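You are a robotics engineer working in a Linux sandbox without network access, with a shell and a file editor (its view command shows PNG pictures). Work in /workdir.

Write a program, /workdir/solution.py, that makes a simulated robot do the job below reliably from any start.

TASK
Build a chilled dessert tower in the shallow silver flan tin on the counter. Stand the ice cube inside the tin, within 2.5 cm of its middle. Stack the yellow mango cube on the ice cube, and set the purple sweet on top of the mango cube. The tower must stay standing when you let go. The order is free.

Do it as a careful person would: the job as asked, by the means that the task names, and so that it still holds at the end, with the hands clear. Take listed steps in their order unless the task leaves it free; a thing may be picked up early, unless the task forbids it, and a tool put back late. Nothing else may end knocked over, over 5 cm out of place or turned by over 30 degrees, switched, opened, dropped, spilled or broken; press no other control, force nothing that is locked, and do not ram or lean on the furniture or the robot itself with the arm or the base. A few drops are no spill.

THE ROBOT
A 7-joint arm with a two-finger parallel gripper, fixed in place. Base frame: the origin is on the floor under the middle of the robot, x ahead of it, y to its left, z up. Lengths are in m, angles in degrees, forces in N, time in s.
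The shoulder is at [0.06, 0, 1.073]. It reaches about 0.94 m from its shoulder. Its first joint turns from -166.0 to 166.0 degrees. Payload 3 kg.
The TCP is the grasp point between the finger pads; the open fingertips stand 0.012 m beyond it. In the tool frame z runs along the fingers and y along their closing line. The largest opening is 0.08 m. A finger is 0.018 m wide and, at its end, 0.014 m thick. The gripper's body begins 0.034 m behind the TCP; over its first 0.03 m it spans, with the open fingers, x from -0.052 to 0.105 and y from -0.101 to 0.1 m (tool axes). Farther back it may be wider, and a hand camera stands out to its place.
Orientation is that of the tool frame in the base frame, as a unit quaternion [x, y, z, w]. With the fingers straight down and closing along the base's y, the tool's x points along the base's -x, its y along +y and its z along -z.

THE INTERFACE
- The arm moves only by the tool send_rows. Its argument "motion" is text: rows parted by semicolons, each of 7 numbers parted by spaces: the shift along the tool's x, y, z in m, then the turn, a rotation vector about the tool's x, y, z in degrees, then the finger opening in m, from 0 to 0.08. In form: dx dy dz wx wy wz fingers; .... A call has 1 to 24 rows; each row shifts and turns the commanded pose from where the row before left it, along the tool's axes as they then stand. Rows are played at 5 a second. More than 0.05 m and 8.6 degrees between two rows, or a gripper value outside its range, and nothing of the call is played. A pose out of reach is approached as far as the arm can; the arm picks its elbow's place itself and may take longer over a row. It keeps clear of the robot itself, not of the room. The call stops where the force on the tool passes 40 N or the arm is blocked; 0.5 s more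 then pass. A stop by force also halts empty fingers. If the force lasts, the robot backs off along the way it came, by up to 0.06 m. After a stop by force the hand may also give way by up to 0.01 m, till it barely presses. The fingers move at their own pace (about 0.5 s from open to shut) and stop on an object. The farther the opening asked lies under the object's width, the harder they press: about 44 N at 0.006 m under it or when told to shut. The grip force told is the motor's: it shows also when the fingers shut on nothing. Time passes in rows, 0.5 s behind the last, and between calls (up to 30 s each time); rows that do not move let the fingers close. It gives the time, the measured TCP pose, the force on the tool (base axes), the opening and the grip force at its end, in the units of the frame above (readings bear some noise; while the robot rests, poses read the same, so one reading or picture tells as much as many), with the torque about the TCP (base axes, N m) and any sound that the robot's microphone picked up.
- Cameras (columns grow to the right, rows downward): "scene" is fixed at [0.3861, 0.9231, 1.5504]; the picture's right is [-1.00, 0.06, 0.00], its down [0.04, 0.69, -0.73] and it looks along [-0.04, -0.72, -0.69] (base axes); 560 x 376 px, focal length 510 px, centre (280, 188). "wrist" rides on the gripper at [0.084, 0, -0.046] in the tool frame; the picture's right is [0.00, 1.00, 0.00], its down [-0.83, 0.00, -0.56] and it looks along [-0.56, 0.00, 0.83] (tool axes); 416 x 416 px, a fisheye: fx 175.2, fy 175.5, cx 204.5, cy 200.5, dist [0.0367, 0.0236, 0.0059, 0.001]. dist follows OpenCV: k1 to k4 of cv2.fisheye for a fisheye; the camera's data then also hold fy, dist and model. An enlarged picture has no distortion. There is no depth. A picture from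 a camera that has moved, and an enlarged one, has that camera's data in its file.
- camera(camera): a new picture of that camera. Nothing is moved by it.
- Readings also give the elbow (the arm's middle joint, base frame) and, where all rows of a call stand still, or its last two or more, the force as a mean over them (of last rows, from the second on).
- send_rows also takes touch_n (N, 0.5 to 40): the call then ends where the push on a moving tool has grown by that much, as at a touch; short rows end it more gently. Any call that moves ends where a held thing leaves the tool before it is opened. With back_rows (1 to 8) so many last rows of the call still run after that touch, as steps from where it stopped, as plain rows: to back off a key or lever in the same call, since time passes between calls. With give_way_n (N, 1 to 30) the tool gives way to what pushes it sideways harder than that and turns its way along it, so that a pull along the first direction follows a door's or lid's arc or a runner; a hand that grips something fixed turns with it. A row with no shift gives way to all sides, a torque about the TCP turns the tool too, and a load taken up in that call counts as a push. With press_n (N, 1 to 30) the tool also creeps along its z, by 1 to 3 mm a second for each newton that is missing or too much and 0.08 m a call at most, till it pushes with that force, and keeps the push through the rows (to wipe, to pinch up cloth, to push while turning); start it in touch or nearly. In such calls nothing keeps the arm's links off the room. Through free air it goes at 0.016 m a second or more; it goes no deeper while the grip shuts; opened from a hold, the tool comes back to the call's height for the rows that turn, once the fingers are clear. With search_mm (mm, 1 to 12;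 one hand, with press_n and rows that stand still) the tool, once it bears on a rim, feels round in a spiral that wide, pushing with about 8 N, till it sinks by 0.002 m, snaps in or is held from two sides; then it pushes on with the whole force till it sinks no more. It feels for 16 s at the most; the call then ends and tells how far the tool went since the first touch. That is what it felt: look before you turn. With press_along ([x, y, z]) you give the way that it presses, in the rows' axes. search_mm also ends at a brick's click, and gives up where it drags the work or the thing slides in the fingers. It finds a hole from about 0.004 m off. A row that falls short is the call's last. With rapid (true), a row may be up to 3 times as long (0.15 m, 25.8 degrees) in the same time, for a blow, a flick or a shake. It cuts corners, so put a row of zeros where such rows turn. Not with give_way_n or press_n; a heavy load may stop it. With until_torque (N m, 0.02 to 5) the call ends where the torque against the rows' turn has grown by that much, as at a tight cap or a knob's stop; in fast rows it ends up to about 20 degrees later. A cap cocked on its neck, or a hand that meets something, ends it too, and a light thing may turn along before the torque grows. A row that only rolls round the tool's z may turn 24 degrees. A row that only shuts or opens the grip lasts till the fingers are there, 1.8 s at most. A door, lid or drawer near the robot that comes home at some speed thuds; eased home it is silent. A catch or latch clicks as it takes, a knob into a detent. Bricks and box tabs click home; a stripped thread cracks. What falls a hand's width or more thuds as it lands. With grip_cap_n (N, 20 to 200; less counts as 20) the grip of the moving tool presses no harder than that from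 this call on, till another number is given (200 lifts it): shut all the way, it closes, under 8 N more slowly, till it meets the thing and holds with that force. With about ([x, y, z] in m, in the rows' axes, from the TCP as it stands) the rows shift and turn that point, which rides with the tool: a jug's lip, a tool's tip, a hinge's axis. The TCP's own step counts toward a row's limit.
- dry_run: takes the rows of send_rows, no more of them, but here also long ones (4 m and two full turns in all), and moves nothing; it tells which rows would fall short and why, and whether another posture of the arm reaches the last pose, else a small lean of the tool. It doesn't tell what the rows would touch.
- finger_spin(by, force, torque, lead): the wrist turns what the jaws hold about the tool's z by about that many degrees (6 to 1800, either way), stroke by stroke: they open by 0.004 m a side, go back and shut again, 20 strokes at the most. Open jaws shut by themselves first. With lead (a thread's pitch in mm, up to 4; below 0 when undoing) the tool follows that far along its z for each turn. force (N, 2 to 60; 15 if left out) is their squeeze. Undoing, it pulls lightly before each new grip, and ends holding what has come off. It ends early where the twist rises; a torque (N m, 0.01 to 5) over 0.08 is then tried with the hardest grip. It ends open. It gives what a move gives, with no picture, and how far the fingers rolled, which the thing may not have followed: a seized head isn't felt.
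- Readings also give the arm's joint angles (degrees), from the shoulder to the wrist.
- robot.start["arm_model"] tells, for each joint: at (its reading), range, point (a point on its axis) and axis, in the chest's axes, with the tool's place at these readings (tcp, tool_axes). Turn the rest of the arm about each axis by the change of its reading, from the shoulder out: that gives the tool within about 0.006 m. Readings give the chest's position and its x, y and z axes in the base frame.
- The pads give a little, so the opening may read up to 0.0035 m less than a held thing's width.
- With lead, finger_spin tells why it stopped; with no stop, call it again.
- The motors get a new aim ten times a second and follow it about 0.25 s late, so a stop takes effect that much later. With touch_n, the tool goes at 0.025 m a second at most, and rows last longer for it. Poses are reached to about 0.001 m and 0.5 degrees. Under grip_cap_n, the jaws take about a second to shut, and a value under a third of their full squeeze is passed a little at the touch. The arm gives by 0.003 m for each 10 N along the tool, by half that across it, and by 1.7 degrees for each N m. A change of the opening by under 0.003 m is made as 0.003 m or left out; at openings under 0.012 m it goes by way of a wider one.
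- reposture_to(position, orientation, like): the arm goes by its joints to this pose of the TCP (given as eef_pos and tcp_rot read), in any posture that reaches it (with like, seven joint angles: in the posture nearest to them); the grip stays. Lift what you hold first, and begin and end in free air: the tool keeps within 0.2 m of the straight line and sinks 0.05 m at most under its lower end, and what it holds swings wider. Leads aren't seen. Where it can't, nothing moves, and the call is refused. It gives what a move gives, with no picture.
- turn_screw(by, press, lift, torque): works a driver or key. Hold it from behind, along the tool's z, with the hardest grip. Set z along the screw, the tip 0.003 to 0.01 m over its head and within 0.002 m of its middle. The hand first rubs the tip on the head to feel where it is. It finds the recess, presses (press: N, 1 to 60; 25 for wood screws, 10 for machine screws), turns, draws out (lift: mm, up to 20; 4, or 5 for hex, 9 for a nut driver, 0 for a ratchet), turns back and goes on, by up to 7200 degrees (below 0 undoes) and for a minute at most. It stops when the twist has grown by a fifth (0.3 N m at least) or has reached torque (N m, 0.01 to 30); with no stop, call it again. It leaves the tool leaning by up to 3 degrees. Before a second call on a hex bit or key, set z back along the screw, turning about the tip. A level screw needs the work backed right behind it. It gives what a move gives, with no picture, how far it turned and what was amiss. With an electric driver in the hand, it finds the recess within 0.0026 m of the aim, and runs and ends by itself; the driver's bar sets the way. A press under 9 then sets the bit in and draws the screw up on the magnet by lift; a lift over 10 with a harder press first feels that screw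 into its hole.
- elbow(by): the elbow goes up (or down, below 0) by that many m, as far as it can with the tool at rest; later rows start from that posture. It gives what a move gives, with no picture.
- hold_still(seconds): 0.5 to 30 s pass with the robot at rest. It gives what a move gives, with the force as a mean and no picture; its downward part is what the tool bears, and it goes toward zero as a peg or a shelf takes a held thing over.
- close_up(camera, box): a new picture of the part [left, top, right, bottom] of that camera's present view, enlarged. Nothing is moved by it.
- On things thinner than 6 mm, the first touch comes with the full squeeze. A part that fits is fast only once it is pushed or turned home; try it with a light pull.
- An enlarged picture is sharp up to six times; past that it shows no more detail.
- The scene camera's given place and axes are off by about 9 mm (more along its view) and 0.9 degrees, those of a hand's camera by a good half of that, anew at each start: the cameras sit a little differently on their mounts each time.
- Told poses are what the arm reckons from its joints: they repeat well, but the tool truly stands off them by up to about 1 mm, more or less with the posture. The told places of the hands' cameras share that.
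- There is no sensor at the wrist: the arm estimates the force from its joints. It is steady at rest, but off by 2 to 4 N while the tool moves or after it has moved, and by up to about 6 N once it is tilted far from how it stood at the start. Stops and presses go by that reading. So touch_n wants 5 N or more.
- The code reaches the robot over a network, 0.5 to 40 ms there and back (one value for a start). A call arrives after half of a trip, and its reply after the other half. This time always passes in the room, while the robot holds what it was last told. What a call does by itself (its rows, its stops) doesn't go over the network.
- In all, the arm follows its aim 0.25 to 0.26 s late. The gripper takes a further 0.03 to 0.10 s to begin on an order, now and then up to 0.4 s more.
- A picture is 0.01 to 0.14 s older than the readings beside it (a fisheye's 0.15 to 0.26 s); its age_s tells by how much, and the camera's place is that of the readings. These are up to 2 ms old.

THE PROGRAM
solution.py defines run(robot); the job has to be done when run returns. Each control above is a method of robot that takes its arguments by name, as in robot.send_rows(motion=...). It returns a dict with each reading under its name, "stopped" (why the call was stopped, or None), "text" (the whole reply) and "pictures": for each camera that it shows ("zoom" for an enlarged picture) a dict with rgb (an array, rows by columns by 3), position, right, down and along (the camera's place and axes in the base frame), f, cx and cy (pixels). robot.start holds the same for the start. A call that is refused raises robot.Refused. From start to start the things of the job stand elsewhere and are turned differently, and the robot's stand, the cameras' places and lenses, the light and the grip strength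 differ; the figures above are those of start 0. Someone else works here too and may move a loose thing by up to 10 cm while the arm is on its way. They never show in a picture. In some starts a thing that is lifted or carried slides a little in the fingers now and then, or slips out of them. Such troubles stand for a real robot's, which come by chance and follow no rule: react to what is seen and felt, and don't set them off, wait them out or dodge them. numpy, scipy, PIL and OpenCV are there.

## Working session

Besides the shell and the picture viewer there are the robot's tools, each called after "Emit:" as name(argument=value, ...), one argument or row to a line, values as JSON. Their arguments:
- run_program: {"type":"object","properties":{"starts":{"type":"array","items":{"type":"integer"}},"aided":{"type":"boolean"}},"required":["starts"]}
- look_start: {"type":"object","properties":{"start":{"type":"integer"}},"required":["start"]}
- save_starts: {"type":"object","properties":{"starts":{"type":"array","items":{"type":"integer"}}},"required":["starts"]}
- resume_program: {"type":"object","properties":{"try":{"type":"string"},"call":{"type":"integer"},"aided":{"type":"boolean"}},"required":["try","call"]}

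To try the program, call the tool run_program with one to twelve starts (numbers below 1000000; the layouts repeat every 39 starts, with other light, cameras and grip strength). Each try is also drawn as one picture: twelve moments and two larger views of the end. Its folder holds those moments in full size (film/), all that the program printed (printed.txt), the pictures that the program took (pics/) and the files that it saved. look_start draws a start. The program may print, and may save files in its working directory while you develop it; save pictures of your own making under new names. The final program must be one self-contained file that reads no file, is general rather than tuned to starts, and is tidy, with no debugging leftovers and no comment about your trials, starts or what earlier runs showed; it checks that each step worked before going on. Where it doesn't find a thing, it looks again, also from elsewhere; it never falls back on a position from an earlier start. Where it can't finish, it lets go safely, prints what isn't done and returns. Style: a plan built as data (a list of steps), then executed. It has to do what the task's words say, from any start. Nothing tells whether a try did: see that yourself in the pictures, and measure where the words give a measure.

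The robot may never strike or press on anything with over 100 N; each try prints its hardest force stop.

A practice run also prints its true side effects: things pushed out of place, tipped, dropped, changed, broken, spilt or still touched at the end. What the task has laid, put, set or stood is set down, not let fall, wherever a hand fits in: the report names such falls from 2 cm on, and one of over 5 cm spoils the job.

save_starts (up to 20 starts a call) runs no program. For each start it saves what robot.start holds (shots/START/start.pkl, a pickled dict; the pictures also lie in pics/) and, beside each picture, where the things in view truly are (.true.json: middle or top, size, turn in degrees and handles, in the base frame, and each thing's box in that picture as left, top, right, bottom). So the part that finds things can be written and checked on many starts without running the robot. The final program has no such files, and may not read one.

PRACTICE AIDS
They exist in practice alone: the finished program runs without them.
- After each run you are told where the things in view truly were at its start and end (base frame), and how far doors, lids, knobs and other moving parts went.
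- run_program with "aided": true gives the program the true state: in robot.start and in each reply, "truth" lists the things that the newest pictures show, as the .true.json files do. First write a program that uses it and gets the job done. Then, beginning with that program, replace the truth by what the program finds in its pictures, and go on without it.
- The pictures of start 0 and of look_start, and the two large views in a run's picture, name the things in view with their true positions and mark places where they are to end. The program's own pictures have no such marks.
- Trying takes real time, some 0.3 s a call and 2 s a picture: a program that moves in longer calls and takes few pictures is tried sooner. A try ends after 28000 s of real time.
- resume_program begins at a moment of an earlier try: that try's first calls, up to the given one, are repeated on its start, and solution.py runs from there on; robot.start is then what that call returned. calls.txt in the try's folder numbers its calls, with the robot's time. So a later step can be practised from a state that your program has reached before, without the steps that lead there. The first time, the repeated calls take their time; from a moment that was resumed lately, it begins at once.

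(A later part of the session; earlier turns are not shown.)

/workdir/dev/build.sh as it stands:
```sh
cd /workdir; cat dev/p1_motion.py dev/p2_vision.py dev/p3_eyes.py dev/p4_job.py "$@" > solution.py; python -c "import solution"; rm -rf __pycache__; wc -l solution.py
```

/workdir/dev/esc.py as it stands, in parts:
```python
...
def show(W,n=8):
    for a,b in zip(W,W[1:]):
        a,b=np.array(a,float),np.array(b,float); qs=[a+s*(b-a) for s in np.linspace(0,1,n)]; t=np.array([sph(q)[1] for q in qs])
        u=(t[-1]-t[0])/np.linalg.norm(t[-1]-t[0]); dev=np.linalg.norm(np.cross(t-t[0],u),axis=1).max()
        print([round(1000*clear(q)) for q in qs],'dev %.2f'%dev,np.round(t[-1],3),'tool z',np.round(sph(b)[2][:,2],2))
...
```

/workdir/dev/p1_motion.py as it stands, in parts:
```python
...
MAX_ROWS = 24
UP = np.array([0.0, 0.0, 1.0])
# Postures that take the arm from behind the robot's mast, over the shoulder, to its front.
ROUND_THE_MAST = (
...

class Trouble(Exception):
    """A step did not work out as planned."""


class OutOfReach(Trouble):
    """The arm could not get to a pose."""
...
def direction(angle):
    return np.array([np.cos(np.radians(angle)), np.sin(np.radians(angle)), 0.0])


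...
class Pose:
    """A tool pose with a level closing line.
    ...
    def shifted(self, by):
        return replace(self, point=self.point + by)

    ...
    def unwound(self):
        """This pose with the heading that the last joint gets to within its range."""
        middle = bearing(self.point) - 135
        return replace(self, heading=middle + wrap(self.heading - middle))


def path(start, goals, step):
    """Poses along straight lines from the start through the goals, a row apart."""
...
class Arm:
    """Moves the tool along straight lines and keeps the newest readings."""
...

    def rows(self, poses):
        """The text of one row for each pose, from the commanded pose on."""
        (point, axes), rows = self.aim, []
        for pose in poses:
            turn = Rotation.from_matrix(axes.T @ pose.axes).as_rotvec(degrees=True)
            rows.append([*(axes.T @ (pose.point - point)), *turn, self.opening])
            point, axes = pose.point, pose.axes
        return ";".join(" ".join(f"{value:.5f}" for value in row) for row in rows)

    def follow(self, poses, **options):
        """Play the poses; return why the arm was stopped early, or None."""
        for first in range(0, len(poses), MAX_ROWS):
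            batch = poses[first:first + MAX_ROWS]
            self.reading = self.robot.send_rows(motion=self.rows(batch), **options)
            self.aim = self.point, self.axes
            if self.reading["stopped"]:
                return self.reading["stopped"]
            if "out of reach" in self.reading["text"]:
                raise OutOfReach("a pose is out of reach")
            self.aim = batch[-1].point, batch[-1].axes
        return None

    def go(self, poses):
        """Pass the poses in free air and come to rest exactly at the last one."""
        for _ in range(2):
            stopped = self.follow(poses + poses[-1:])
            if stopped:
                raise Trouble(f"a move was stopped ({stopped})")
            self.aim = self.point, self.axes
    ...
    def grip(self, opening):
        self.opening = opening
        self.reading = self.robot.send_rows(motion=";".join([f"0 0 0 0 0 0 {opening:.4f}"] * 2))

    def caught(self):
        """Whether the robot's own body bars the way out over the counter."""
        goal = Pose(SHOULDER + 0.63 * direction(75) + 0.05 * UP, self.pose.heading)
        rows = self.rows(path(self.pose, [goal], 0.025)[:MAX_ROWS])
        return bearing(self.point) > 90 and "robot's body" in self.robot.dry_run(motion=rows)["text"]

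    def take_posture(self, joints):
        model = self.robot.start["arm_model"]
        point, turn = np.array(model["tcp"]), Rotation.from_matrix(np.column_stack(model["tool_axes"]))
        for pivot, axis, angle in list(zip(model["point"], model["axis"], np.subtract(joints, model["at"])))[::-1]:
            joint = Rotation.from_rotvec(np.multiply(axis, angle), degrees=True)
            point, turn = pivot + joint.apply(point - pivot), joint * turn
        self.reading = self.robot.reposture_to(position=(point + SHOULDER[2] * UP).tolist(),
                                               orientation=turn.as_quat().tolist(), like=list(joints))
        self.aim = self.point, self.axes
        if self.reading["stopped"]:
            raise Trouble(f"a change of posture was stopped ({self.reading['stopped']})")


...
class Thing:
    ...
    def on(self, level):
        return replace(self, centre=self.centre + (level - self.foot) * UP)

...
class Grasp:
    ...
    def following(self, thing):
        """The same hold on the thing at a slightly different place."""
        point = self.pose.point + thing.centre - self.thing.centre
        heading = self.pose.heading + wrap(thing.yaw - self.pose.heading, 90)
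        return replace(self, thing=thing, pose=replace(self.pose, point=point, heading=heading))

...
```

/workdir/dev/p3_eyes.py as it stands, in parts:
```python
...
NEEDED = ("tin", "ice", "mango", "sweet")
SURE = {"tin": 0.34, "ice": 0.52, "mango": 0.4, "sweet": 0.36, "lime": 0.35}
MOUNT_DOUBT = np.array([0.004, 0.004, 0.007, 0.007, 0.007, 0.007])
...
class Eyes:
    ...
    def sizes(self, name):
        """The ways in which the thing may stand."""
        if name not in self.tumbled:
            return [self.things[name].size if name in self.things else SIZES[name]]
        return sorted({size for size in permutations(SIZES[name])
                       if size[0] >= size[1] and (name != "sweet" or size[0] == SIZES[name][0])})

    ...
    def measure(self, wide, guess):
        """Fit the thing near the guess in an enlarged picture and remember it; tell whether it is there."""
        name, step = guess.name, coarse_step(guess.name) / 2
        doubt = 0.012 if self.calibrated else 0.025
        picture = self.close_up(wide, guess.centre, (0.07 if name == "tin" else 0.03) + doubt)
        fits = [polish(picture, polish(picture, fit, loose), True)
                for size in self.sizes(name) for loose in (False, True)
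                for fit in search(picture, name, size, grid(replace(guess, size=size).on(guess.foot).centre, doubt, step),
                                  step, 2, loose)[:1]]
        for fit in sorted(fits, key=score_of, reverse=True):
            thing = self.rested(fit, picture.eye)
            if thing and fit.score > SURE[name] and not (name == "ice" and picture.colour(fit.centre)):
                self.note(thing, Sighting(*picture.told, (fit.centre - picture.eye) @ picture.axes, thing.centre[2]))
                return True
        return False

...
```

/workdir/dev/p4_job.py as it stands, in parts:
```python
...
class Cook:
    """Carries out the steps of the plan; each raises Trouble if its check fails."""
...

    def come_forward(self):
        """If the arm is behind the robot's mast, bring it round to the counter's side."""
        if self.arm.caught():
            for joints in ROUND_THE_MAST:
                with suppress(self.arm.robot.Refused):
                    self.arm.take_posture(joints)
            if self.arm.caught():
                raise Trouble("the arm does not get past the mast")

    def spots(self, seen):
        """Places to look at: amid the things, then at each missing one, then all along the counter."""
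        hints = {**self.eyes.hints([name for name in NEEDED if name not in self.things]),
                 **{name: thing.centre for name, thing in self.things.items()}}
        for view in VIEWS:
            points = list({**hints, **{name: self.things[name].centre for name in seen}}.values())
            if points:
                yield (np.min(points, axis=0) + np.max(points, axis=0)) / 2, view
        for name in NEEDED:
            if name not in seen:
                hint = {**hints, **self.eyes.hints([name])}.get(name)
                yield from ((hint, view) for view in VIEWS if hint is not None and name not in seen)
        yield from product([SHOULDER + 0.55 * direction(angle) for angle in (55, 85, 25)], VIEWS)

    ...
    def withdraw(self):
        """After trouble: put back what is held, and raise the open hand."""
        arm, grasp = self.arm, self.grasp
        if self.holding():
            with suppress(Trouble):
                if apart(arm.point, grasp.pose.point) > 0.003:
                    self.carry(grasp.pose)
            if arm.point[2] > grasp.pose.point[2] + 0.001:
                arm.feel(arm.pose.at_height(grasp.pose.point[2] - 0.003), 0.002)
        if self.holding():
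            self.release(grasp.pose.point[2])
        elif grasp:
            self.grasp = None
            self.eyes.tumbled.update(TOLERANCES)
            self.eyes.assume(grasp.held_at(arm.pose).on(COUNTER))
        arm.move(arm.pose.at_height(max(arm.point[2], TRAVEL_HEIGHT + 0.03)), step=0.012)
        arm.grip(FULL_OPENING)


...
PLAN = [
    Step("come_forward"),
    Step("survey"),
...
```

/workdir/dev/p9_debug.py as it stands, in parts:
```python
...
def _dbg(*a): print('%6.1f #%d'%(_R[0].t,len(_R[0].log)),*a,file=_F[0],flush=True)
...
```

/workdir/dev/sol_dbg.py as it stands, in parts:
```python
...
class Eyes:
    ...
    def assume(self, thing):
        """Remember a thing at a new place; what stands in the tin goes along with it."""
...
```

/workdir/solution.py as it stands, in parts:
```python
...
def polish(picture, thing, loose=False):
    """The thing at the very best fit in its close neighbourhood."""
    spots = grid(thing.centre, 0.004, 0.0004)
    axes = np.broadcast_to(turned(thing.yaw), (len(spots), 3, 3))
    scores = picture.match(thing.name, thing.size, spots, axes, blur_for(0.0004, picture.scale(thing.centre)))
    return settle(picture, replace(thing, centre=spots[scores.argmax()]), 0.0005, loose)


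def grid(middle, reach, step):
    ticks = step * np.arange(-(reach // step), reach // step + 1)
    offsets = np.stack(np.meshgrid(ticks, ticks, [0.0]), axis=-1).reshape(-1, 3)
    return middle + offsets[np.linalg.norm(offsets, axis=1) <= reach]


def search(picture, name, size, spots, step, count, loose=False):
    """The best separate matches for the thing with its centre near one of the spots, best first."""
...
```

View /workdir/dev/a.png

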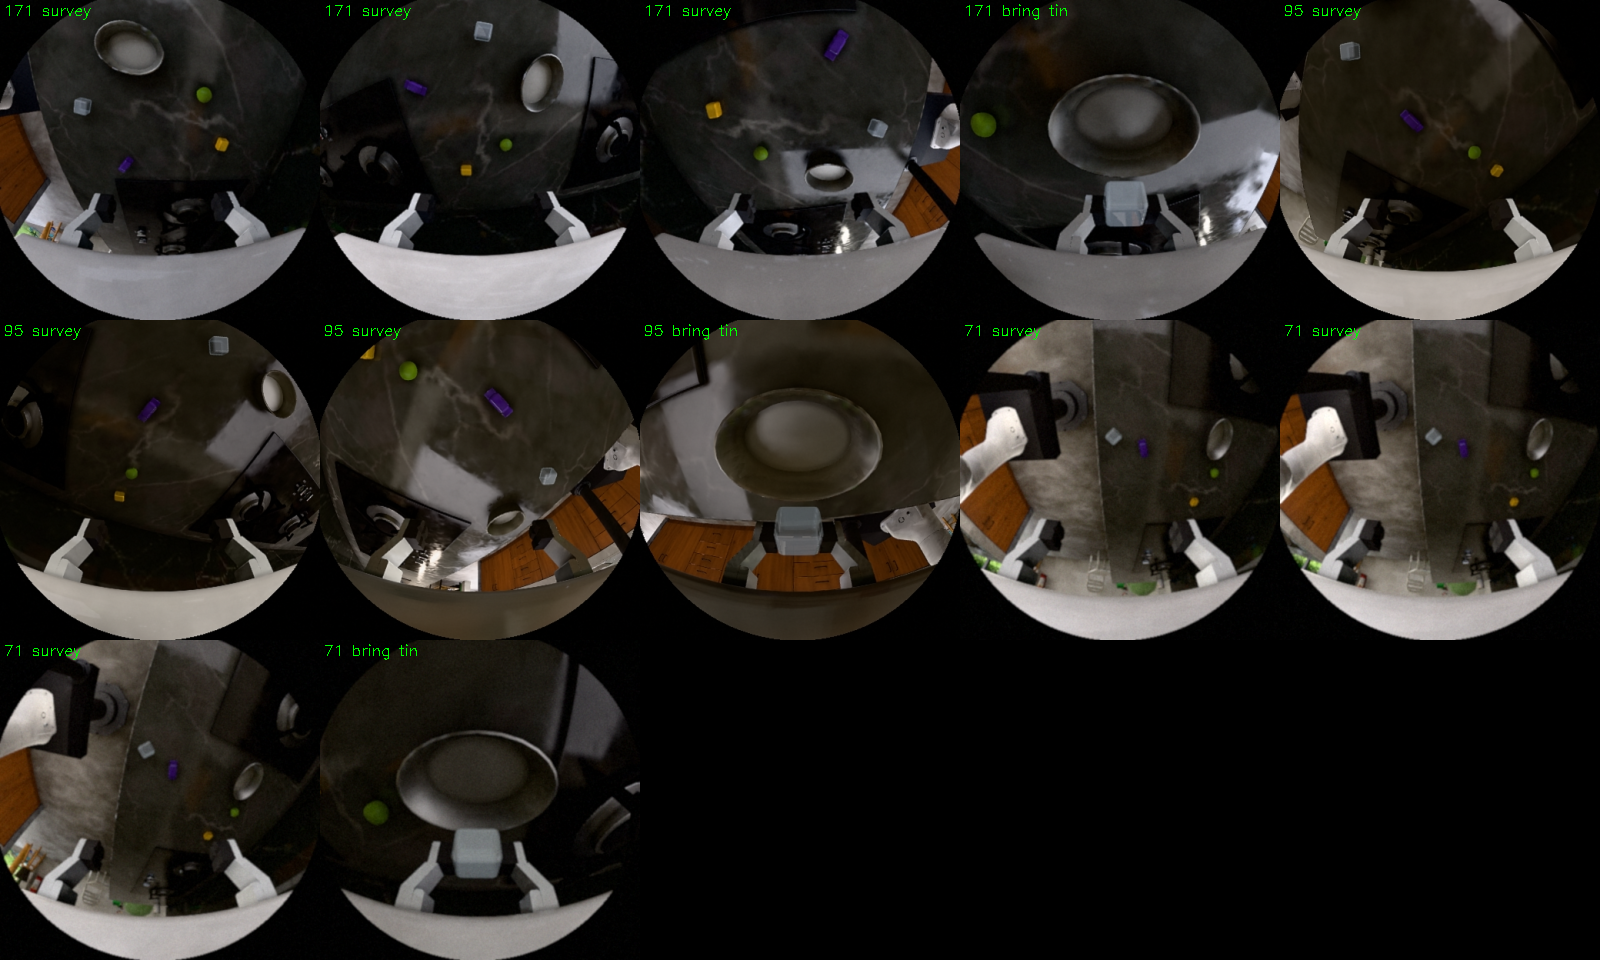

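```bash
cd /workdir; cat > dev/esc2.py <<'E'
import sys; sys.path.insert(0,'dev')
from esc import *
for az,a2 in ((30,50),(40,50),(50,50)):
    show([[70,-45,70,95,30,100,90],[110,-65,20,70,0,110,45],[az,-60,0,70,0,110,45],[a2,-20,0,120,0,80,80]],12); print()
E
python dev/esc2.py
python - <<'E'
p=open('/workdir/dev/p1_motion.py').read()
a=p.index('# Postures that take'); b=p.index('\n\nclass Trouble')
p=p[:a]+'''# Joint angles: a plain posture facing the counter, and a way to it from behind the robot's mast.
READY = (50, -20, 0, 120, 0, 80, 80)
ROUND_THE_MAST = ((70, -45, 70, 95, 30, 100, 90), (110, -65, 20, 70, 0, 110, 45), (40, -60, 0, 70, 0, 110, 45))
'''+p[b:]
a=p.index('    def caught('); b=p.index('    def take_posture')
p=p[:a]+p[b:]
a=p.index('    def rows('); b=p.index('    def go(')
p=p[:a]+'''    def follow(self, poses, **options):
        """Play one row for each pose; return why the arm was stopped early, or None."""
        for first in range(0, len(poses), MAX_ROWS):
            (point, axes), rows = self.aim, []
            for pose in poses[first:first + MAX_ROWS]:
                turn = Rotation.from_matrix(axes.T @ pose.axes).as_rotvec(degrees=True)
                rows.append([*(axes.T @ (pose.point - point)), *turn, self.opening])
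                point, axes = pose.point, pose.axes
            motion = ";".join(" ".join(f"{value:.5f}" for value in row) for row in rows)
            self.reading = self.robot.send_rows(motion=motion, **options)
            self.aim = self.point, self.axes
            if self.reading["stopped"]:
                return self.reading["stopped"]
            if "out of reach" in self.reading["text"]:
                raise OutOfReach("a pose is out of reach")
            self.aim = point, axes
        return None

'''+p[b:]
open('/workdir/dev/p1_motion.py','w').write(p)
p=open('/workdir/dev/p4_job.py').read()
a=p.index('    def come_forward'); b=p.index('    def spots(')
p=p[:a]+'''    def get_ready(self):
        """Face the counter in a plain posture, going round the robot's mast if that bars the way."""
        for detour in ((), ROUND_THE_MAST):
            with suppress(self.arm.robot.Refused):
                for joints in (*detour, READY):
                    self.arm.take_posture(joints)
                return
        print("The arm keeps its posture.")

'''+p[b:]
p=p.replace('"come_forward"','"get_ready"').replace("TRAVEL_HEIGHT + 0.03)), step=0.012)","TRAVEL_HEIGHT + 0.08)), step=0.012)")
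open('/workdir/dev/p4_job.py','w').write(p)
p=open('/workdir/dev/p3_eyes.py').read()
p=p.replace('"mango": 0.4, "sweet": 0.36, "lime": 0.35','"mango": 0.48, "sweet": 0.36, "lime": 0.42')
a=p.index('        fits = [polish('); b=p.index('        for fit in sorted(fits')
p=p[:a]+'''        fits = [polish(picture, guess, True)]
        for size, loose in product(self.sizes(name), (False, True)):
            spots = grid(replace(guess, size=size).on(guess.foot).centre, doubt, step)
            fits += [polish(picture, polish(picture, fit, loose), True)
                     for fit in search(picture, name, size, spots, step, 2, loose)[:1]]
'''+p[b:]
open('/workdir/dev/p3_eyes.py','w').write(p)
E
sed -i "s/come_forward/get_ready/" dev/p9_debug.py
(cat dev/p1_motion.py; cat <<'E'
def run(robot):
    arm=Arm(robot)
    for detour in ((), ROUND_THE_MAST):
        try:
            for joints in (*detour, READY):
                arm.take_posture(joints); r=arm.reading; print(r['t'],np.round(r['joint angles']),r['wrist_force'])
            return
        except robot.Refused as e: print('refused',joints)
E
) > solution.py
```

```text
[163, 169, 177, 174, 161, 155, 156, 156, 159, 171, 191, 209] dev 0.08 [-0.072 -0.142  1.636] tool z [-0.31  0.85 -0.42]
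[209, 193, 171, 153, 139, 129, 125, 120, 107, 98, 93, 92] dev 0.06 [ 0.04  -0.012  1.668] tool z [ 0.75  0.43 -0.5 ]
[92, 90, 87, 70, 60, 53, 52, 57, 67, 81, 99, 107] dev 0.13 [0.349 0.345 1.206] tool z [-0. -0. -1.]

[163, 169, 177, 174, 161, 155, 156, 156, 159, 171, 191, 209] dev 0.08 [-0.072 -0.142  1.636] tool z [-0.31  0.85 -0.42]
[209, 195, 175, 159, 146, 137, 133, 133, 125, 117, 111, 110] dev 0.05 [ 0.042 -0.015  1.668] tool z [ 0.66  0.56 -0.5 ]
[110, 95, 93, 87, 68, 58, 52, 54, 62, 77, 96, 107] dev 0.13 [0.349 0.345 1.206] tool z [-0. -0. -1.]

[163, 169, 177, 174, 161, 155, 156, 156, 159, 171, 191, 209] dev 0.08 [-0.072 -0.142  1.636] tool z [-0.31  0.85 -0.42]
[209, 197, 180, 165, 153, 145, 140, 140, 142, 135, 130, 128] dev 0.05 [ 0.045 -0.018  1.668] tool z [ 0.56  0.66 -0.5 ]
[128, 101, 88, 91, 78, 61, 54, 51, 58, 73, 94, 107] dev 0.12 [0.349 0.345 1.206] tool z [-0. -0. -1.]
```

Emit:
run_program(
  starts=[71,29,389,372,115,388,21,263,349,89,37,24],
  aided=true,
)

```text
start 71: the program ran to its end; ended at 2 s after 1 calls; force stops 0; side effects: none; picture: runs/019_start71/film.png
truly, at the start (base frame, m): ice cube middle [0.011, 0.475, 0.913], turned 134.0 degrees; llanera top [-0.003, 0.765, 0.904], turned 1.0 degrees; frozen mango chunk middle [0.253, 0.78, 0.91], turned -4.0 degrees; milk sweet middle [0.046, 0.554, 0.906], turned -165.0 degrees; flan mould middle [-0.003, 0.765, 0.918], turned 1.0 degrees; calamansi middle [0.117, 0.81, 0.913], turned -90.0 degrees
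truly, at the end (base frame, m): ice cube middle [0.011, 0.475, 0.913], turned 134.0 degrees; llanera top [-0.003, 0.765, 0.904], turned 1.0 degrees; frozen mango chunk middle [0.253, 0.78, 0.91], turned -4.0 degrees; milk sweet middle [0.046, 0.554, 0.906], turned -165.0 degrees
2.3 [ 50. -20.  -0. 120.   0.  80.  80.] [-0.5, 2.5, -0.5]

start 29: the program ran to its end; ended at 2 s after 1 calls; force stops 0; side effects: none; picture: runs/019_start29/film.png
truly, at the start (base frame, m): ice cube middle [0.023, 0.566, 0.913], turned -66.0 degrees; llanera top [0.132, 0.602, 0.904], turned 170.0 degrees; frozen mango chunk middle [0.303, 0.733, 0.91], turned -169.0 degrees; milk sweet middle [0.248, 0.648, 0.906], turned -176.0 degrees; flan mould middle [0.132, 0.602, 0.918], turned 170.0 degrees
truly, at the end (base frame, m): ice cube middle [0.023, 0.566, 0.913], turned -66.0 degrees; llanera top [0.132, 0.602, 0.904], turned 170.0 degrees; frozen mango chunk middle [0.303, 0.733, 0.91], turned -169.0 degrees; milk sweet middle [0.248, 0.648, 0.906], turned -176.0 degrees; flan mould middle [0.132, 0.602, 0.918], turned 170.0 degrees
2.3 [ 50. -20.   0. 120.   0.  80.  80.] [0.1, -0.1, 0.2]

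start 389: the program ran to its end; ended at 2 s after 1 calls; force stops 0; side effects: none; picture: runs/019_start389/film.png
truly, at the start (base frame, m): ice cube middle [0.128, 0.82, 0.913], turned -18.0 degrees; llanera top [0.128, 0.527, 0.904], turned 3.0 degrees; frozen mango chunk middle [0.142, 0.732, 0.91], turned 47.0 degrees; milk sweet middle [0.098, 0.777, 0.906], turned -7.0 degrees; flan mould middle [0.128, 0.527, 0.918], turned 3.0 degrees
truly, at the end (base frame, m): llanera top [0.128, 0.527, 0.904], turned 3.0 degrees; flan mould middle [0.128, 0.527, 0.918], turned 3.0 degrees
1.9 [ 52. -20.  -2. 120.  -1.  80.  80.] [-1.4, 0.0, 0.9]

start 372: the program ran to its end; ended at 3 s after 1 calls; force stops 0; side effects: none; picture: runs/019_start372/film.png
truly, at the start (base frame, m): ice cube middle [0.12, 0.635, 0.913], turned 23.0 degrees; llanera top [0.122, 0.783, 0.904], turned 88.0 degrees; frozen mango chunk middle [0.223, 0.541, 0.91], turned 169.0 degrees; milk sweet middle [0.224, 0.651, 0.906], turned 18.0 degrees; middle hob right knob middle [-0.451, 0.67, 0.917], turned to 0.0 degrees (shut 0.0, open 160.0)
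truly, at the end (base frame, m): ice cube middle [0.12, 0.635, 0.913], turned 23.0 degrees; llanera top [0.122, 0.783, 0.904], turned 88.0 degrees; frozen mango chunk middle [0.223, 0.541, 0.91], turned 169.0 degrees; milk sweet middle [0.224, 0.651, 0.906], turned 18.0 degrees
truly, parts that move: middle hob right knob turns from 0 (shut) to 160 (open) degrees: 0 at the start, 0 to 0 on the way, 0 at the end
2.6 [ 50. -20.   0. 120.   0.  80.  80.] [-0.3, -1.3, 1.2]

start 115: the program ran to its end; ended at 2 s after 1 calls; force stops 0; side effects: none; picture: runs/019_start115/film.png
truly, at the start (base frame, m): ice cube middle [0.019, 0.806, 0.913], turned 148.0 degrees; llanera top [-0.017, 0.899, 0.904], turned 5.0 degrees; frozen mango chunk middle [0.152, 0.719, 0.91], turned -164.0 degrees; milk sweet middle [0.111, 0.648, 0.906], turned 12.0 degrees
truly, at the end (base frame, m): ice cube middle [0.019, 0.806, 0.913], turned 148.0 degrees; llanera top [-0.017, 0.899, 0.904], turned 5.0 degrees; frozen mango chunk middle [0.152, 0.719, 0.91], turned -164.0 degrees; milk sweet middle [0.111, 0.648, 0.906], turned 12.0 degrees
2.1 [ 50. -20.   0. 120.  -0.  80.  80.] [-3.7, -0.6, 0.7]

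start 388: the program ran to its end; ended at 2 s after 1 calls; force stops 0; side effects: none; picture: runs/019_start388/film.png
truly, at the start (base frame, m): ice cube middle [0.019, 0.806, 0.913], turned 148.0 degrees; llanera top [-0.017, 0.899, 0.904], turned 5.0 degrees; frozen mango chunk middle [0.152, 0.719, 0.91], turned -164.0 degrees; milk sweet middle [0.111, 0.648, 0.906], turned 12.0 degrees
truly, at the end (base frame, m): ice cube middle [0.019, 0.806, 0.913], turned 148.0 degrees; llanera top [-0.017, 0.899, 0.904], turned 5.0 degrees; frozen mango chunk middle [0.152, 0.719, 0.91], turned -164.0 degrees; milk sweet middle [0.111, 0.648, 0.906], turned 12.0 degrees
2.3 [ 50. -20.   0. 120.   0.  80.  80.] [-1.4, 0.5, -1.2]

start 21: the program ran to its end; ended at 11 s after 5 calls; force stops 0; side effects: none; picture: runs/019_start21/film.png
truly, at the start (base frame, m): ice cube middle [0.12, 0.635, 0.913], turned 23.0 degrees; llanera top [0.122, 0.783, 0.904], turned 88.0 degrees; frozen mango chunk middle [0.223, 0.541, 0.91], turned 169.0 degrees; milk sweet middle [0.224, 0.651, 0.906], turned 18.0 degrees; middle hob right knob middle [-0.452, 0.67, 0.917], turned to 0.0 degrees (shut 0.0, open 160.0)
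truly, at the end (base frame, m): ice cube middle [0.12, 0.635, 0.913], turned 23.0 degrees; llanera top [0.122, 0.783, 0.904], turned 88.0 degrees; frozen mango chunk middle [0.223, 0.541, 0.91], turned 169.0 degrees; milk sweet middle [0.224, 0.651, 0.906], turned 18.0 degrees
truly, parts that move: middle hob right knob turns from 0 (shut) to 160 (open) degrees: 0 at the start, 0 to 0 on the way, 0 at the end
refused (50, -20, 0, 120, 0, 80, 80)
2.6 [ 70. -45.  70.  95.  30. 100.  90.] [-0.2, -0.6, -0.2]
5.5 [110. -65.  20.  70.   0. 110.  45.] [-0.4, -1.4, 2.4]
8.2 [ 39. -60.  -1.  70.   1. 110.  44.] [-0.6, -2.2, 0.4]
11.1 [ 49. -20.   1. 120.   0.  80.  80.] [-1.7, 0.1, 0.0]

start 263: the program ran to its end; ended at 11 s after 5 calls; force stops 0; side effects: none; picture: runs/019_start263/film.png
truly, at the start (base frame, m): ice cube middle [0.023, 0.566, 0.913], turned -66.0 degrees; llanera top [0.132, 0.602, 0.904], turned 170.0 degrees; frozen mango chunk middle [0.303, 0.733, 0.91], turned -169.0 degrees; milk sweet middle [0.248, 0.648, 0.906], turned -176.0 degrees
truly, at the end (base frame, m): ice cube middle [0.023, 0.566, 0.913], turned -66.0 degrees; llanera top [0.132, 0.602, 0.904], turned 170.0 degrees; frozen mango chunk middle [0.303, 0.733, 0.91], turned -169.0 degrees; milk sweet middle [0.248, 0.648, 0.906], turned -176.0 degrees; flan mould middle [0.132, 0.602, 0.918], turned 170.0 degrees
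refused (50, -20, 0, 120, 0, 80, 80)
2.4 [ 70. -45.  70.  95.  30. 100.  90.] [0.5, -2.1, -0.2]
5.3 [110. -65.  20.  70.   0. 110.  45.] [-0.3, -0.2, 1.3]
8.1 [ 38. -60.  -1.  70.   2. 110.  44.] [-1.4, -0.3, 0.0]
10.9 [ 50. -20.   0. 120.   0.  80.  80.] [-1.9, 0.0, 1.0]

start 349: the program ran to its end; ended at 2 s after 1 calls; force stops 0; side effects: none; picture: runs/019_start349/film.png
truly, at the start (base frame, m): ice cube middle [0.019, 0.806, 0.913], turned 148.0 degrees; llanera top [-0.017, 0.899, 0.904], turned 5.0 degrees; frozen mango chunk middle [0.152, 0.719, 0.91], turned -164.0 degrees; milk sweet middle [0.111, 0.648, 0.906], turned 12.0 degrees; calamansi middle [0.1, 0.844, 0.913], turned -90.0 degrees
truly, at the end (base frame, m): ice cube middle [0.019, 0.806, 0.913], turned 148.0 degrees; frozen mango chunk middle [0.152, 0.719, 0.91], turned -164.0 degrees; milk sweet middle [0.111, 0.648, 0.906], turned 12.0 degrees
2.3 [ 50. -20.   0. 120.   0.  80.  80.] [-0.7, 0.1, 0.3]

start 89: the program ran to its end; ended at 2 s after 1 calls; force stops 0; side effects: none; picture: runs/019_start89/film.png
truly, at the start (base frame, m): ice cube middle [0.218, 0.659, 0.913], turned -24.0 degrees; llanera top [0.019, 0.657, 0.904], turned 0.0 degrees; frozen mango chunk middle [0.119, 0.656, 0.91], turned 38.0 degrees; milk sweet middle [0.06, 0.519, 0.906], turned -65.0 degrees; flan mould middle [0.019, 0.657, 0.918], turned 0.0 degrees
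truly, at the end (base frame, m): ice cube middle [0.218, 0.659, 0.913], turned -24.0 degrees; milk sweet middle [0.06, 0.519, 0.906], turned -65.0 degrees
2.0 [ 50. -20.  -0. 120.   0.  80.  80.] [0.7, 2.3, 0.6]

start 37: the program ran to its end; ended at 2 s after 1 calls; force stops 0; side effects: none; picture: runs/019_start37/film.png
truly, at the start (base frame, m): ice cube middle [0.019, 0.806, 0.913], turned 148.0 degrees; llanera top [-0.017, 0.899, 0.904], turned 5.0 degrees; frozen mango chunk middle [0.152, 0.719, 0.91], turned -164.0 degrees; milk sweet middle [0.111, 0.648, 0.906], turned 12.0 degrees
truly, at the end (base frame, m): ice cube middle [0.019, 0.806, 0.913], turned 148.0 degrees; llanera top [-0.017, 0.899, 0.904], turned 5.0 degrees; frozen mango chunk middle [0.152, 0.719, 0.91], turned -164.0 degrees; milk sweet middle [0.111, 0.648, 0.906], turned 12.0 degrees
1.7 [ 50. -20.   0. 120.  -0.  80.  80.] [-0.9, 0.4, 1.4]

start 24: the program ran to its end; ended at 3 s after 1 calls; force stops 0; side effects: none; picture: runs/019_start24/film.png
truly, at the start (base frame, m): ice cube middle [0.43, 0.532, 0.913], turned -88.0 degrees; llanera top [0.569, 0.665, 0.904], turned -52.0 degrees; frozen mango chunk middle [0.758, 0.499, 0.91], turned -14.0 degrees; milk sweet middle [0.467, 0.344, 0.906], turned 125.0 degrees
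truly, at the end (base frame, m): ice cube middle [0.43, 0.532, 0.913], turned -88.0 degrees; llanera top [0.569, 0.665, 0.904], turned -52.0 degrees; frozen mango chunk middle [0.758, 0.499, 0.91], turned -14.0 degrees; milk sweet middle [0.467, 0.344, 0.906], turned 125.0 degrees
2.6 [ 50. -20.   0. 120.  -0.  80.  80.] [0.8, -1.2, -0.4]
```

```bash
cd /workdir; cat > dev/p8_inject.py <<'E'


# ---- dev only: fault injection
_KINDS=KINDS
_run0=run
def run(robot):
    rng=np.random.default_rng([int(abs(v)*1e4) for v in robot.start['eef_pos']]+[SEED])
    todo=[(str(rng.choice(_KINDS)),str(n)) for n in rng.permutation(['ice','mango','sweet'])[:COUNT]]
    print('inject',todo)
    def due(kind,name):
        if (kind,name) in todo: todo.remove((kind,name)); _dbg('INJECT',kind,name); return True
    def drop(arm):
        arm.robot.send_rows(motion="0 0 0 0 0 0 0.06;0 0 0 0 0 0 0.06"); arm.grip(0.0); raise Trouble('a move was stopped (injected drop)')
    def off(lo,hi): return rng.uniform(lo,hi)*direction(rng.uniform(0,360))
    carry,approach,bring,set_down,take=Cook.carry,Cook.approach,Cook.bring,Cook.set_down,Cook.take
    def c(s,goal):
        n=s.grasp.thing.name
        if due('drop_mid',n):
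            f=rng.uniform(0,.9); here=s.arm.pose; g=goal.unwound()
            carry(s,Pose(here.point+f*(g.point-here.point),here.heading+f*(g.heading-here.heading),g.lean)); drop(s.arm)
        carry(s,goal)
        if due('drop_near',n): drop(s.arm)
    def a(s,name,support):
        if due('shift',name): s.things[name]=replace(s.things[name],centre=s.things[name].centre+off(.05,.1),yaw=rng.uniform(0,180)); s.eyes.track_of.pop(name,None)
        return approach(s,name,support)
    def b(s,support):
        if due('shift_tin',s.grasp.thing.name): t=s.things['tin']; s.eyes.assume(replace(t,centre=t.centre+off(.05,.1),yaw=t.yaw+rng.uniform(-30,30)))
        return bring(s,support)
    def d(s,place):
        n=s.grasp.thing.name
        if due('drop_top',n): carry(s,place.shifted(off(.005,.035))); drop(s.arm)
        if due('place_off',n): place=place.shifted(off(.007,.025))
        set_down(s,place)
    def t(s,g):
        if due('late',g.thing.name):
            g=g.following(replace(g.thing,centre=g.thing.centre+off(.008,.04)))
        take(s,g)
    Cook.carry,Cook.approach,Cook.bring,Cook.set_down,Cook.take=c,a,b,d,t
    _run0(robot)
E
cat > dev/inj.sh <<'E'
# usage: inj.sh "kinds" count seed
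cd /workdir; sed "s/_KINDS=KINDS/_KINDS='$1'.split()/; s/\[:COUNT\]/[:$2]/; s/+\[SEED\]/+[$3]/" dev/p8_inject.py > /tmp/p8.py; sh dev/build.sh /tmp/p8.py dev/p9_debug.py
E
sh dev/inj.sh "drop_mid drop_near drop_top shift shift_tin" 2 1
```

```text
1177 solution.py
```

Emit:
run_program(
  starts=[1,2,3,4,5,6,8,10,12,13,20,28],
  aided=true,
)

```text
start 1: the program ran to its end; ended at 263 s after 234 calls; force stops 0; side effects: ice on the floor; ice was dropped, not set down; picture: runs/020_start1/film.png
truly, at the start (base frame, m): ice cube middle [0.033, 0.804, 0.913], turned -91.0 degrees; llanera top [0.085, 0.531, 0.904], turned 129.0 degrees; frozen mango chunk middle [0.09, 0.701, 0.91], turned 38.0 degrees; milk sweet middle [0.191, 0.806, 0.906], turned 52.0 degrees; flan mould middle [0.085, 0.531, 0.918], turned 129.0 degrees
truly, at the end (base frame, m): llanera top [0.085, 0.531, 0.904], turned 129.0 degrees; frozen mango chunk middle [0.09, 0.701, 0.91], turned 38.0 degrees; milk sweet middle [0.191, 0.806, 0.906], turned 52.0 degrees; calamansi middle [0.025, 0.86, 0.913], turned -90.0 degrees; flan mould middle [0.085, 0.531, 0.918], turned 129.0 degrees
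truly, parts that move: middle hob right knob turns from 0 (shut) to 160 (open) degrees: 0 at the start, 0 to 0 on the way, 0 at the end; middle hob left knob turns from 0 (shut) to 160 (open) degrees: 0 at the start, 0 to 0 on the way, 0 at the end
inject [('drop_near', 'ice'), ('drop_top', 'sweet')]
Trouble: a move was stopped (injected drop).
Trouble: the ice or the tin is out of reach.
Trouble: the ice or the tin is out of reach.
Trouble: the ice or the tin is out of reach.
Trouble: the ice or the tin is out of reach.
Trouble: the ice is no longer in view.
Trouble: the ice is no longer in view.
Trouble: the ice or the tin is out of reach.
Not done: the ice on the tin; the mango on the ice; the sweet on the mango
t 262.9 calls 234

start 2: the program ran to its end; ended at 292 s after 232 calls; force stops 0; side effects: none; picture: runs/020_start2/film.png
truly, at the start (base frame, m): ice cube middle [0.125, 0.444, 0.913], turned 171.0 degrees; llanera top [0.086, 0.745, 0.904], turned 91.0 degrees; frozen mango chunk middle [0.374, 0.365, 0.91], turned 32.0 degrees; milk sweet middle [0.401, 0.42, 0.906], turned -147.0 degrees; far hob left knob middle [0.762, 0.47, 0.917], turned to 0.0 degrees (shut 0.0, open 160.0)
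truly, at the end (base frame, m): ice cube middle [0.088, 0.746, 0.917], turned -178.0 degrees; llanera top [0.086, 0.745, 0.904], turned 91.0 degrees; frozen mango chunk middle [0.088, 0.746, 0.94], turned 2.0 degrees; milk sweet middle [0.09, 0.746, 0.956], turned -178.0 degrees; flan mould middle [0.086, 0.745, 0.918], turned 91.0 degrees; calamansi middle [0.25, 0.682, 0.913], turned -90.0 degrees
truly, parts that move: far hob left knob turns from 0 (shut) to 160 (open) degrees: 0 at the start, 0 to 0 on the way, 0 at the end
inject [('drop_mid', 'mango'), ('shift_tin', 'sweet')]
Trouble: a move was stopped (injected drop).
Trouble: the mango is out of reach with this grasp.
Done: the tower stands in the tin.
t 291.8 calls 232

start 3: the program ran to its end; ended at 121 s after 102 calls; force stops 0; side effects: none; picture: runs/020_start3/film.png
truly, at the start (base frame, m): ice cube middle [0.5, 0.609, 0.913], turned -169.0 degrees; llanera top [0.484, 0.459, 0.904], turned -117.0 degrees; frozen mango chunk middle [0.661, 0.374, 0.91], turned -66.0 degrees; milk sweet middle [0.377, 0.421, 0.906], turned -177.0 degrees; middle hob right knob middle [0.19, 0.828, 0.917], turned to 0.0 degrees (shut 0.0, open 160.0); middle hob left knob middle [0.121, 0.897, 0.917], turned to 0.0 degrees (shut 0.0, open 160.0)
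truly, at the end (base frame, m): ice cube middle [0.485, 0.462, 0.917], turned 153.0 degrees; llanera top [0.485, 0.459, 0.904], turned -117.0 degrees; frozen mango chunk middle [0.484, 0.461, 0.94], turned -27.0 degrees; milk sweet middle [0.484, 0.46, 0.956], turned 154.0 degrees; flan mould middle [0.485, 0.459, 0.918], turned -117.0 degrees; calamansi middle [0.656, 0.56, 0.913], turned -135.0 degrees
truly, parts that move: middle hob right knob turns from 0 (shut) to 160 (open) degrees: 0 at the start, 0 to 0 on the way, 0 at the end; middle hob left knob turns from 0 (shut) to 160 (open) degrees: 0 at the start, 0 to 0 on the way, 0 at the end
inject [('shift', 'mango'), ('shift', 'ice')]
Done: the tower stands in the tin.
t 120.9 calls 102

start 4: the program ran to its end; ended at 126 s after 105 calls; force stops 0; side effects: ice was dropped, not set down; picture: runs/020_start4/film.png
truly, at the start (base frame, m): ice cube middle [0.01, 0.813, 0.913], turned 162.0 degrees; llanera top [0.157, 0.659, 0.904], turned -180.0 degrees; frozen mango chunk middle [0.161, 0.568, 0.91], turned -137.0 degrees; milk sweet middle [0.044, 0.553, 0.906], turned -6.0 degrees; flan mould middle [0.157, 0.659, 0.918], turned -180.0 degrees
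truly, at the end (base frame, m): ice cube middle [0.145, 0.658, 0.917], turned 166.0 degrees; frozen mango chunk middle [0.145, 0.658, 0.94], turned -103.0 degrees; milk sweet middle [0.144, 0.657, 0.956], turned -13.0 degrees; flan mould middle [0.157, 0.659, 0.918], turned -180.0 degrees; calamansi middle [0.11, 0.86, 0.913], turned -90.0 degrees
inject [('shift', 'mango'), ('drop_top', 'ice')]
Trouble: a move was stopped (injected drop).
Done: the tower stands in the tin.
t 126.1 calls 105

start 5: the program ran to its end; ended at 840 s after 548 calls; force stops 0; side effects: none; picture: runs/020_start5/film.png
truly, at the start (base frame, m): ice cube middle [0.431, 0.548, 0.913], turned -3.0 degrees; llanera top [0.569, 0.648, 0.904], turned -17.0 degrees; frozen mango chunk middle [0.519, 0.328, 0.91], turned -75.0 degrees; milk sweet middle [0.722, 0.441, 0.906], turned 49.0 degrees
truly, at the end (base frame, m): ice cube middle [0.567, 0.649, 0.917], turned 63.0 degrees; llanera top [0.569, 0.649, 0.904], turned -17.0 degrees; frozen mango chunk middle [0.567, 0.65, 0.94], turned -37.0 degrees; milk sweet middle [0.574, 0.672, 0.947], turned 73.0 degrees; flan mould middle [0.569, 0.649, 0.918], turned -17.0 degrees; calamansi middle [0.662, 0.554, 0.913], turned -135.0 degrees
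truly, parts that move: middle hob right knob turns from 0 (shut) to 160 (open) degrees: 0 at the start, 0 to 0 on the way, 0 at the end
inject [('drop_top', 'sweet'), ('drop_near', 'ice')]
Trouble: a move was stopped (injected drop).
Trouble: a move was stopped (injected drop).
Trouble: the sweet or the mango is out of reach.
Trouble: the sweet or the mango is out of reach.
Trouble: the sweet or the mango is out of reach.
Trouble: the sweet or the mango is out of reach.
Trouble: the sweet or the mango is out of reach.
Trouble: the sweet or the mango is out of reach.
Not done: the sweet on the mango
t 839.8 calls 548

start 6: the program ran to its end; ended at 415 s after 317 calls; force stops 0; side effects: sweet was dropped, not set down; picture: runs/020_start6/film.png
truly, at the start (base frame, m): ice cube middle [0.32, 0.411, 0.913], turned -165.0 degrees; llanera top [0.434, 0.567, 0.904], turned 57.0 degrees; frozen mango chunk middle [0.605, 0.284, 0.91], turned -27.0 degrees; milk sweet middle [0.641, 0.322, 0.906], turned -89.0 degrees; flan mould middle [0.434, 0.567, 0.918], turned 57.0 degrees; calamansi middle [0.571, 0.43, 0.913], turned -135.0 degrees
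truly, at the end (base frame, m): ice cube middle [0.431, 0.583, 0.917], turned -123.0 degrees; llanera top [0.434, 0.567, 0.904], turned 57.0 degrees; frozen mango chunk middle [0.431, 0.583, 0.94], turned 47.0 degrees; milk sweet middle [0.418, 0.548, 0.91], turned 169.0 degrees; flan mould middle [0.434, 0.567, 0.918], turned 57.0 degrees; calamansi middle [0.571, 0.43, 0.913], turned -135.0 degrees
truly, parts that move: far hob left knob turns from 0 (shut) to 160 (open) degrees: 0 at the start, 0 to 0 on the way, 0 at the end; middle hob right knob turns from 0 (shut) to 160 (open) degrees: 0 at the start, 0 to 0 on the way, 0 at the end; middle hob left knob turns from 0 (shut) to 160 (open) degrees: 0 at the start, 0 to 0 on the way, 0 at the end
inject [('drop_top', 'ice'), ('drop_top', 'sweet')]
Trouble: a move was stopped (injected drop).
Trouble: a move was stopped (injected drop).
Trouble: the sweet is no longer in view.
Trouble: the sweet is no longer in view.
Trouble: the sweet is no longer in view.
Trouble: the sweet is no longer in view.
Trouble: the sweet is no longer in view.
Trouble: the sweet is no longer in view.
Not done: the sweet on the mango
t 415.2 calls 317

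start 8: the program ran to its end; ended at 1122 s after 678 calls; force stops 0; side effects: none; picture: runs/020_start8/film.png
truly, at the start (base frame, m): ice cube middle [0.058, 0.559, 0.913], turned -12.0 degrees; llanera top [0.089, 0.848, 0.904], turned -13.0 degrees; frozen mango chunk middle [0.23, 0.77, 0.91], turned 59.0 degrees; milk sweet middle [0.013, 0.683, 0.906], turned 108.0 degrees
truly, at the end (base frame, m): ice cube middle [0.088, 0.849, 0.917], turned 78.0 degrees; llanera top [0.089, 0.848, 0.904], turned -13.0 degrees; frozen mango chunk middle [0.088, 0.85, 0.94], turned 78.0 degrees; milk sweet middle [0.057, 0.856, 0.921], turned -171.0 degrees; calamansi middle [0.1, 0.93, 0.913], turned -90.0 degrees; flan mould middle [0.089, 0.848, 0.918], turned -13.0 degrees
truly, parts that move: far hob left knob turns from 0 (shut) to 160 (open) degrees: 0 at the start, 0 to 0 on the way, 0 at the end; far hob right knob turns from 0 (shut) to 160 (open) degrees: 0 at the start, 0 to 0 on the way, 0 at the end
inject [('shift', 'ice'), ('drop_top', 'sweet')]
Trouble: a move was stopped (injected drop).
Trouble: the sweet is no longer in view.
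Trouble: the sweet is no longer in view.
Trouble: the sweet is no longer in view.
Trouble: the sweet is no longer in view.
Trouble: the sweet is no longer in view.
Trouble: the sweet is no longer in view.
Trouble: the sweet is no longer in view.
Not done: the sweet on the mango
t 1121.6 calls 678

start 10: the program ran to its end; ended at 275 s after 269 calls; force stops 0; side effects: none; picture: runs/020_start10/film.png
truly, at the start (base frame, m): ice cube middle [0.404, 0.6, 0.913], turned 176.0 degrees; llanera top [0.429, 0.271, 0.904], turned 52.0 degrees; frozen mango chunk middle [0.67, 0.302, 0.91], turned -99.0 degrees; milk sweet middle [0.561, 0.242, 0.906], turned 85.0 degrees; flan mould middle [0.429, 0.271, 0.918], turned 52.0 degrees
truly, at the end (base frame, m): ice cube middle [0.432, 0.267, 0.917], turned -127.0 degrees; llanera top [0.429, 0.271, 0.904], turned 53.0 degrees; frozen mango chunk middle [0.412, 0.282, 0.916], turned -127.0 degrees; milk sweet middle [0.563, 0.242, 0.906], turned 85.0 degrees; flan mould middle [0.429, 0.271, 0.918], turned 53.0 degrees; calamansi middle [0.602, 0.461, 0.913], turned -135.0 degrees
truly, parts that move: middle hob right knob turns from 0 (shut) to 160 (open) degrees: 0 at the start, 0 to 0 on the way, 0 at the end; far hob left knob turns from 0 (shut) to 160 (open) degrees: 0 at the start, 0 to 0 on the way, 0 at the end
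inject [('shift', 'ice'), ('shift_tin', 'sweet')]
Trouble: the mango is no longer in view.
Trouble: the mango is no longer in view.
Trouble: the mango is no longer in view.
Trouble: the mango is no longer in view.
Trouble: the mango is no longer in view.
Trouble: the mango is no longer in view.
Trouble: the mango is no longer in view.
Trouble: the mango is no longer in view.
Not done: the mango on the ice; the sweet on the mango
t 274.5 calls 269

start 12: the program ran to its end; ended at 323 s after 248 calls; force stops 0; side effects: none; picture: runs/020_start12/film.png
truly, at the start (base frame, m): ice cube middle [0.633, 0.489, 0.913], turned -102.0 degrees; llanera top [0.593, 0.634, 0.904], turned -148.0 degrees; frozen mango chunk middle [0.774, 0.414, 0.91], turned -151.0 degrees; milk sweet middle [0.445, 0.262, 0.906], turned 43.0 degrees; flan mould middle [0.593, 0.634, 0.918], turned -148.0 degrees; calamansi middle [0.699, 0.557, 0.913], turned -135.0 degrees
truly, at the end (base frame, m): ice cube middle [0.594, 0.636, 0.917], turned -158.0 degrees; llanera top [0.593, 0.634, 0.904], turned -148.0 degrees; frozen mango chunk middle [0.574, 0.619, 0.918], turned 137.0 degrees; milk sweet middle [0.445, 0.262, 0.906], turned 43.0 degrees; flan mould middle [0.593, 0.634, 0.918], turned -148.0 degrees; calamansi middle [0.699, 0.557, 0.913], turned -135.0 degrees
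truly, parts that move: far hob left knob turns from 0 (shut) to 160 (open) degrees: 0 at the start, 0 to 0 on the way, 0 at the end
inject [('drop_near', 'mango'), ('drop_mid', 'ice')]
Trouble: a move was stopped (injected drop).
Trouble: a move was stopped (injected drop).
Trouble: the mango is no longer in view.
Trouble: the mango is no longer in view.
Trouble: the mango is no longer in view.
Trouble: the mango is no longer in view.
Trouble: the mango is no longer in view.
Trouble: the mango is no longer in view.
Not done: the mango on the ice; the sweet on the mango
t 323.4 calls 248

start 13: the program ran to its end; ended at 126 s after 111 calls; force stops 0; side effects: none; picture: runs/020_start13/film.png
truly, at the start (base frame, m): ice cube middle [0.346, 0.337, 0.913], turned -60.0 degrees; llanera top [0.369, 0.43, 0.904], turned -54.0 degrees; frozen mango chunk middle [0.465, 0.354, 0.91], turned 72.0 degrees; milk sweet middle [0.313, 0.37, 0.906], turned -149.0 degrees; flan mould middle [0.369, 0.43, 0.918], turned -54.0 degrees; calamansi middle [0.539, 0.398, 0.913], turned -135.0 degrees
truly, at the end (base frame, m): ice cube middle [0.371, 0.432, 0.917], turned 35.0 degrees; llanera top [0.369, 0.43, 0.904], turned -54.0 degrees; frozen mango chunk middle [0.371, 0.432, 0.94], turned 124.0 degrees; milk sweet middle [0.371, 0.432, 0.956], turned -145.0 degrees; flan mould middle [0.369, 0.43, 0.918], turned -54.0 degrees; calamansi middle [0.539, 0.398, 0.913], turned -135.0 degrees
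truly, parts that move: middle hob right knob turns from 0 (shut) to 160 (open) degrees: 0 at the start, 0 to 0 on the way, 0 at the end
inject [('shift_tin', 'sweet'), ('shift_tin', 'ice')]
Done: the tower stands in the tin.
t 125.8 calls 111

start 20: the program ran to its end; ended at 154 s after 126 calls; force stops 0; side effects: none; picture: runs/020_start20/film.png
truly, at the start (base frame, m): ice cube middle [0.479, 0.513, 0.913], turned -6.0 degrees; llanera top [0.61, 0.37, 0.904], turned -71.0 degrees; frozen mango chunk middle [0.799, 0.351, 0.91], turned -24.0 degrees; milk sweet middle [0.698, 0.279, 0.906], turned 21.0 degrees
truly, at the end (base frame, m): ice cube middle [0.611, 0.369, 0.917], turned -70.0 degrees; llanera top [0.611, 0.37, 0.904], turned -71.0 degrees; frozen mango chunk middle [0.611, 0.369, 0.944], turned -170.0 degrees; milk sweet middle [0.611, 0.369, 0.964], turned 20.0 degrees; flan mould middle [0.611, 0.37, 0.918], turned -71.0 degrees; calamansi middle [0.664, 0.552, 0.913], turned -135.0 degrees
truly, parts that move: middle hob right knob turns from 0 (shut) to 160 (open) degrees: 0 at the start, 0 to 0 on the way, 0 at the end; far hob left knob turns from 0 (shut) to 160 (open) degrees: 0 at the start, 0 to 0 on the way, 0 at the end
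inject [('drop_near', 'mango'), ('shift_tin', 'sweet')]
Trouble: a move was stopped (injected drop).
Done: the tower stands in the tin.
t 153.6 calls 126

start 28: the program ran to its end; ended at 128 s after 104 calls; force stops 0; side effects: none; picture: runs/020_start28/film.png
truly, at the start (base frame, m): ice cube middle [0.373, 0.443, 0.913], turned 171.0 degrees; llanera top [0.709, 0.494, 0.904], turned 100.0 degrees; frozen mango chunk middle [0.651, 0.61, 0.91], turned -180.0 degrees; milk sweet middle [0.44, 0.485, 0.906], turned -126.0 degrees; calamansi middle [0.607, 0.539, 0.913], turned -135.0 degrees
truly, at the end (base frame, m): ice cube middle [0.71, 0.49, 0.917], turned -169.0 degrees; llanera top [0.709, 0.494, 0.904], turned 100.0 degrees; frozen mango chunk middle [0.71, 0.49, 0.94], turned -170.0 degrees; milk sweet middle [0.711, 0.49, 0.956], turned -169.0 degrees; flan mould middle [0.709, 0.494, 0.918], turned 100.0 degrees; calamansi middle [0.607, 0.539, 0.913], turned -135.0 degrees
truly, parts that move: middle hob right knob turns from 0 (shut) to 160 (open) degrees: 0 at the start, 0 to 0 on the way, 0 at the end
inject [('shift_tin', 'sweet'), ('shift', 'mango')]
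Done: the tower stands in the tin.
t 127.3 calls 104
```

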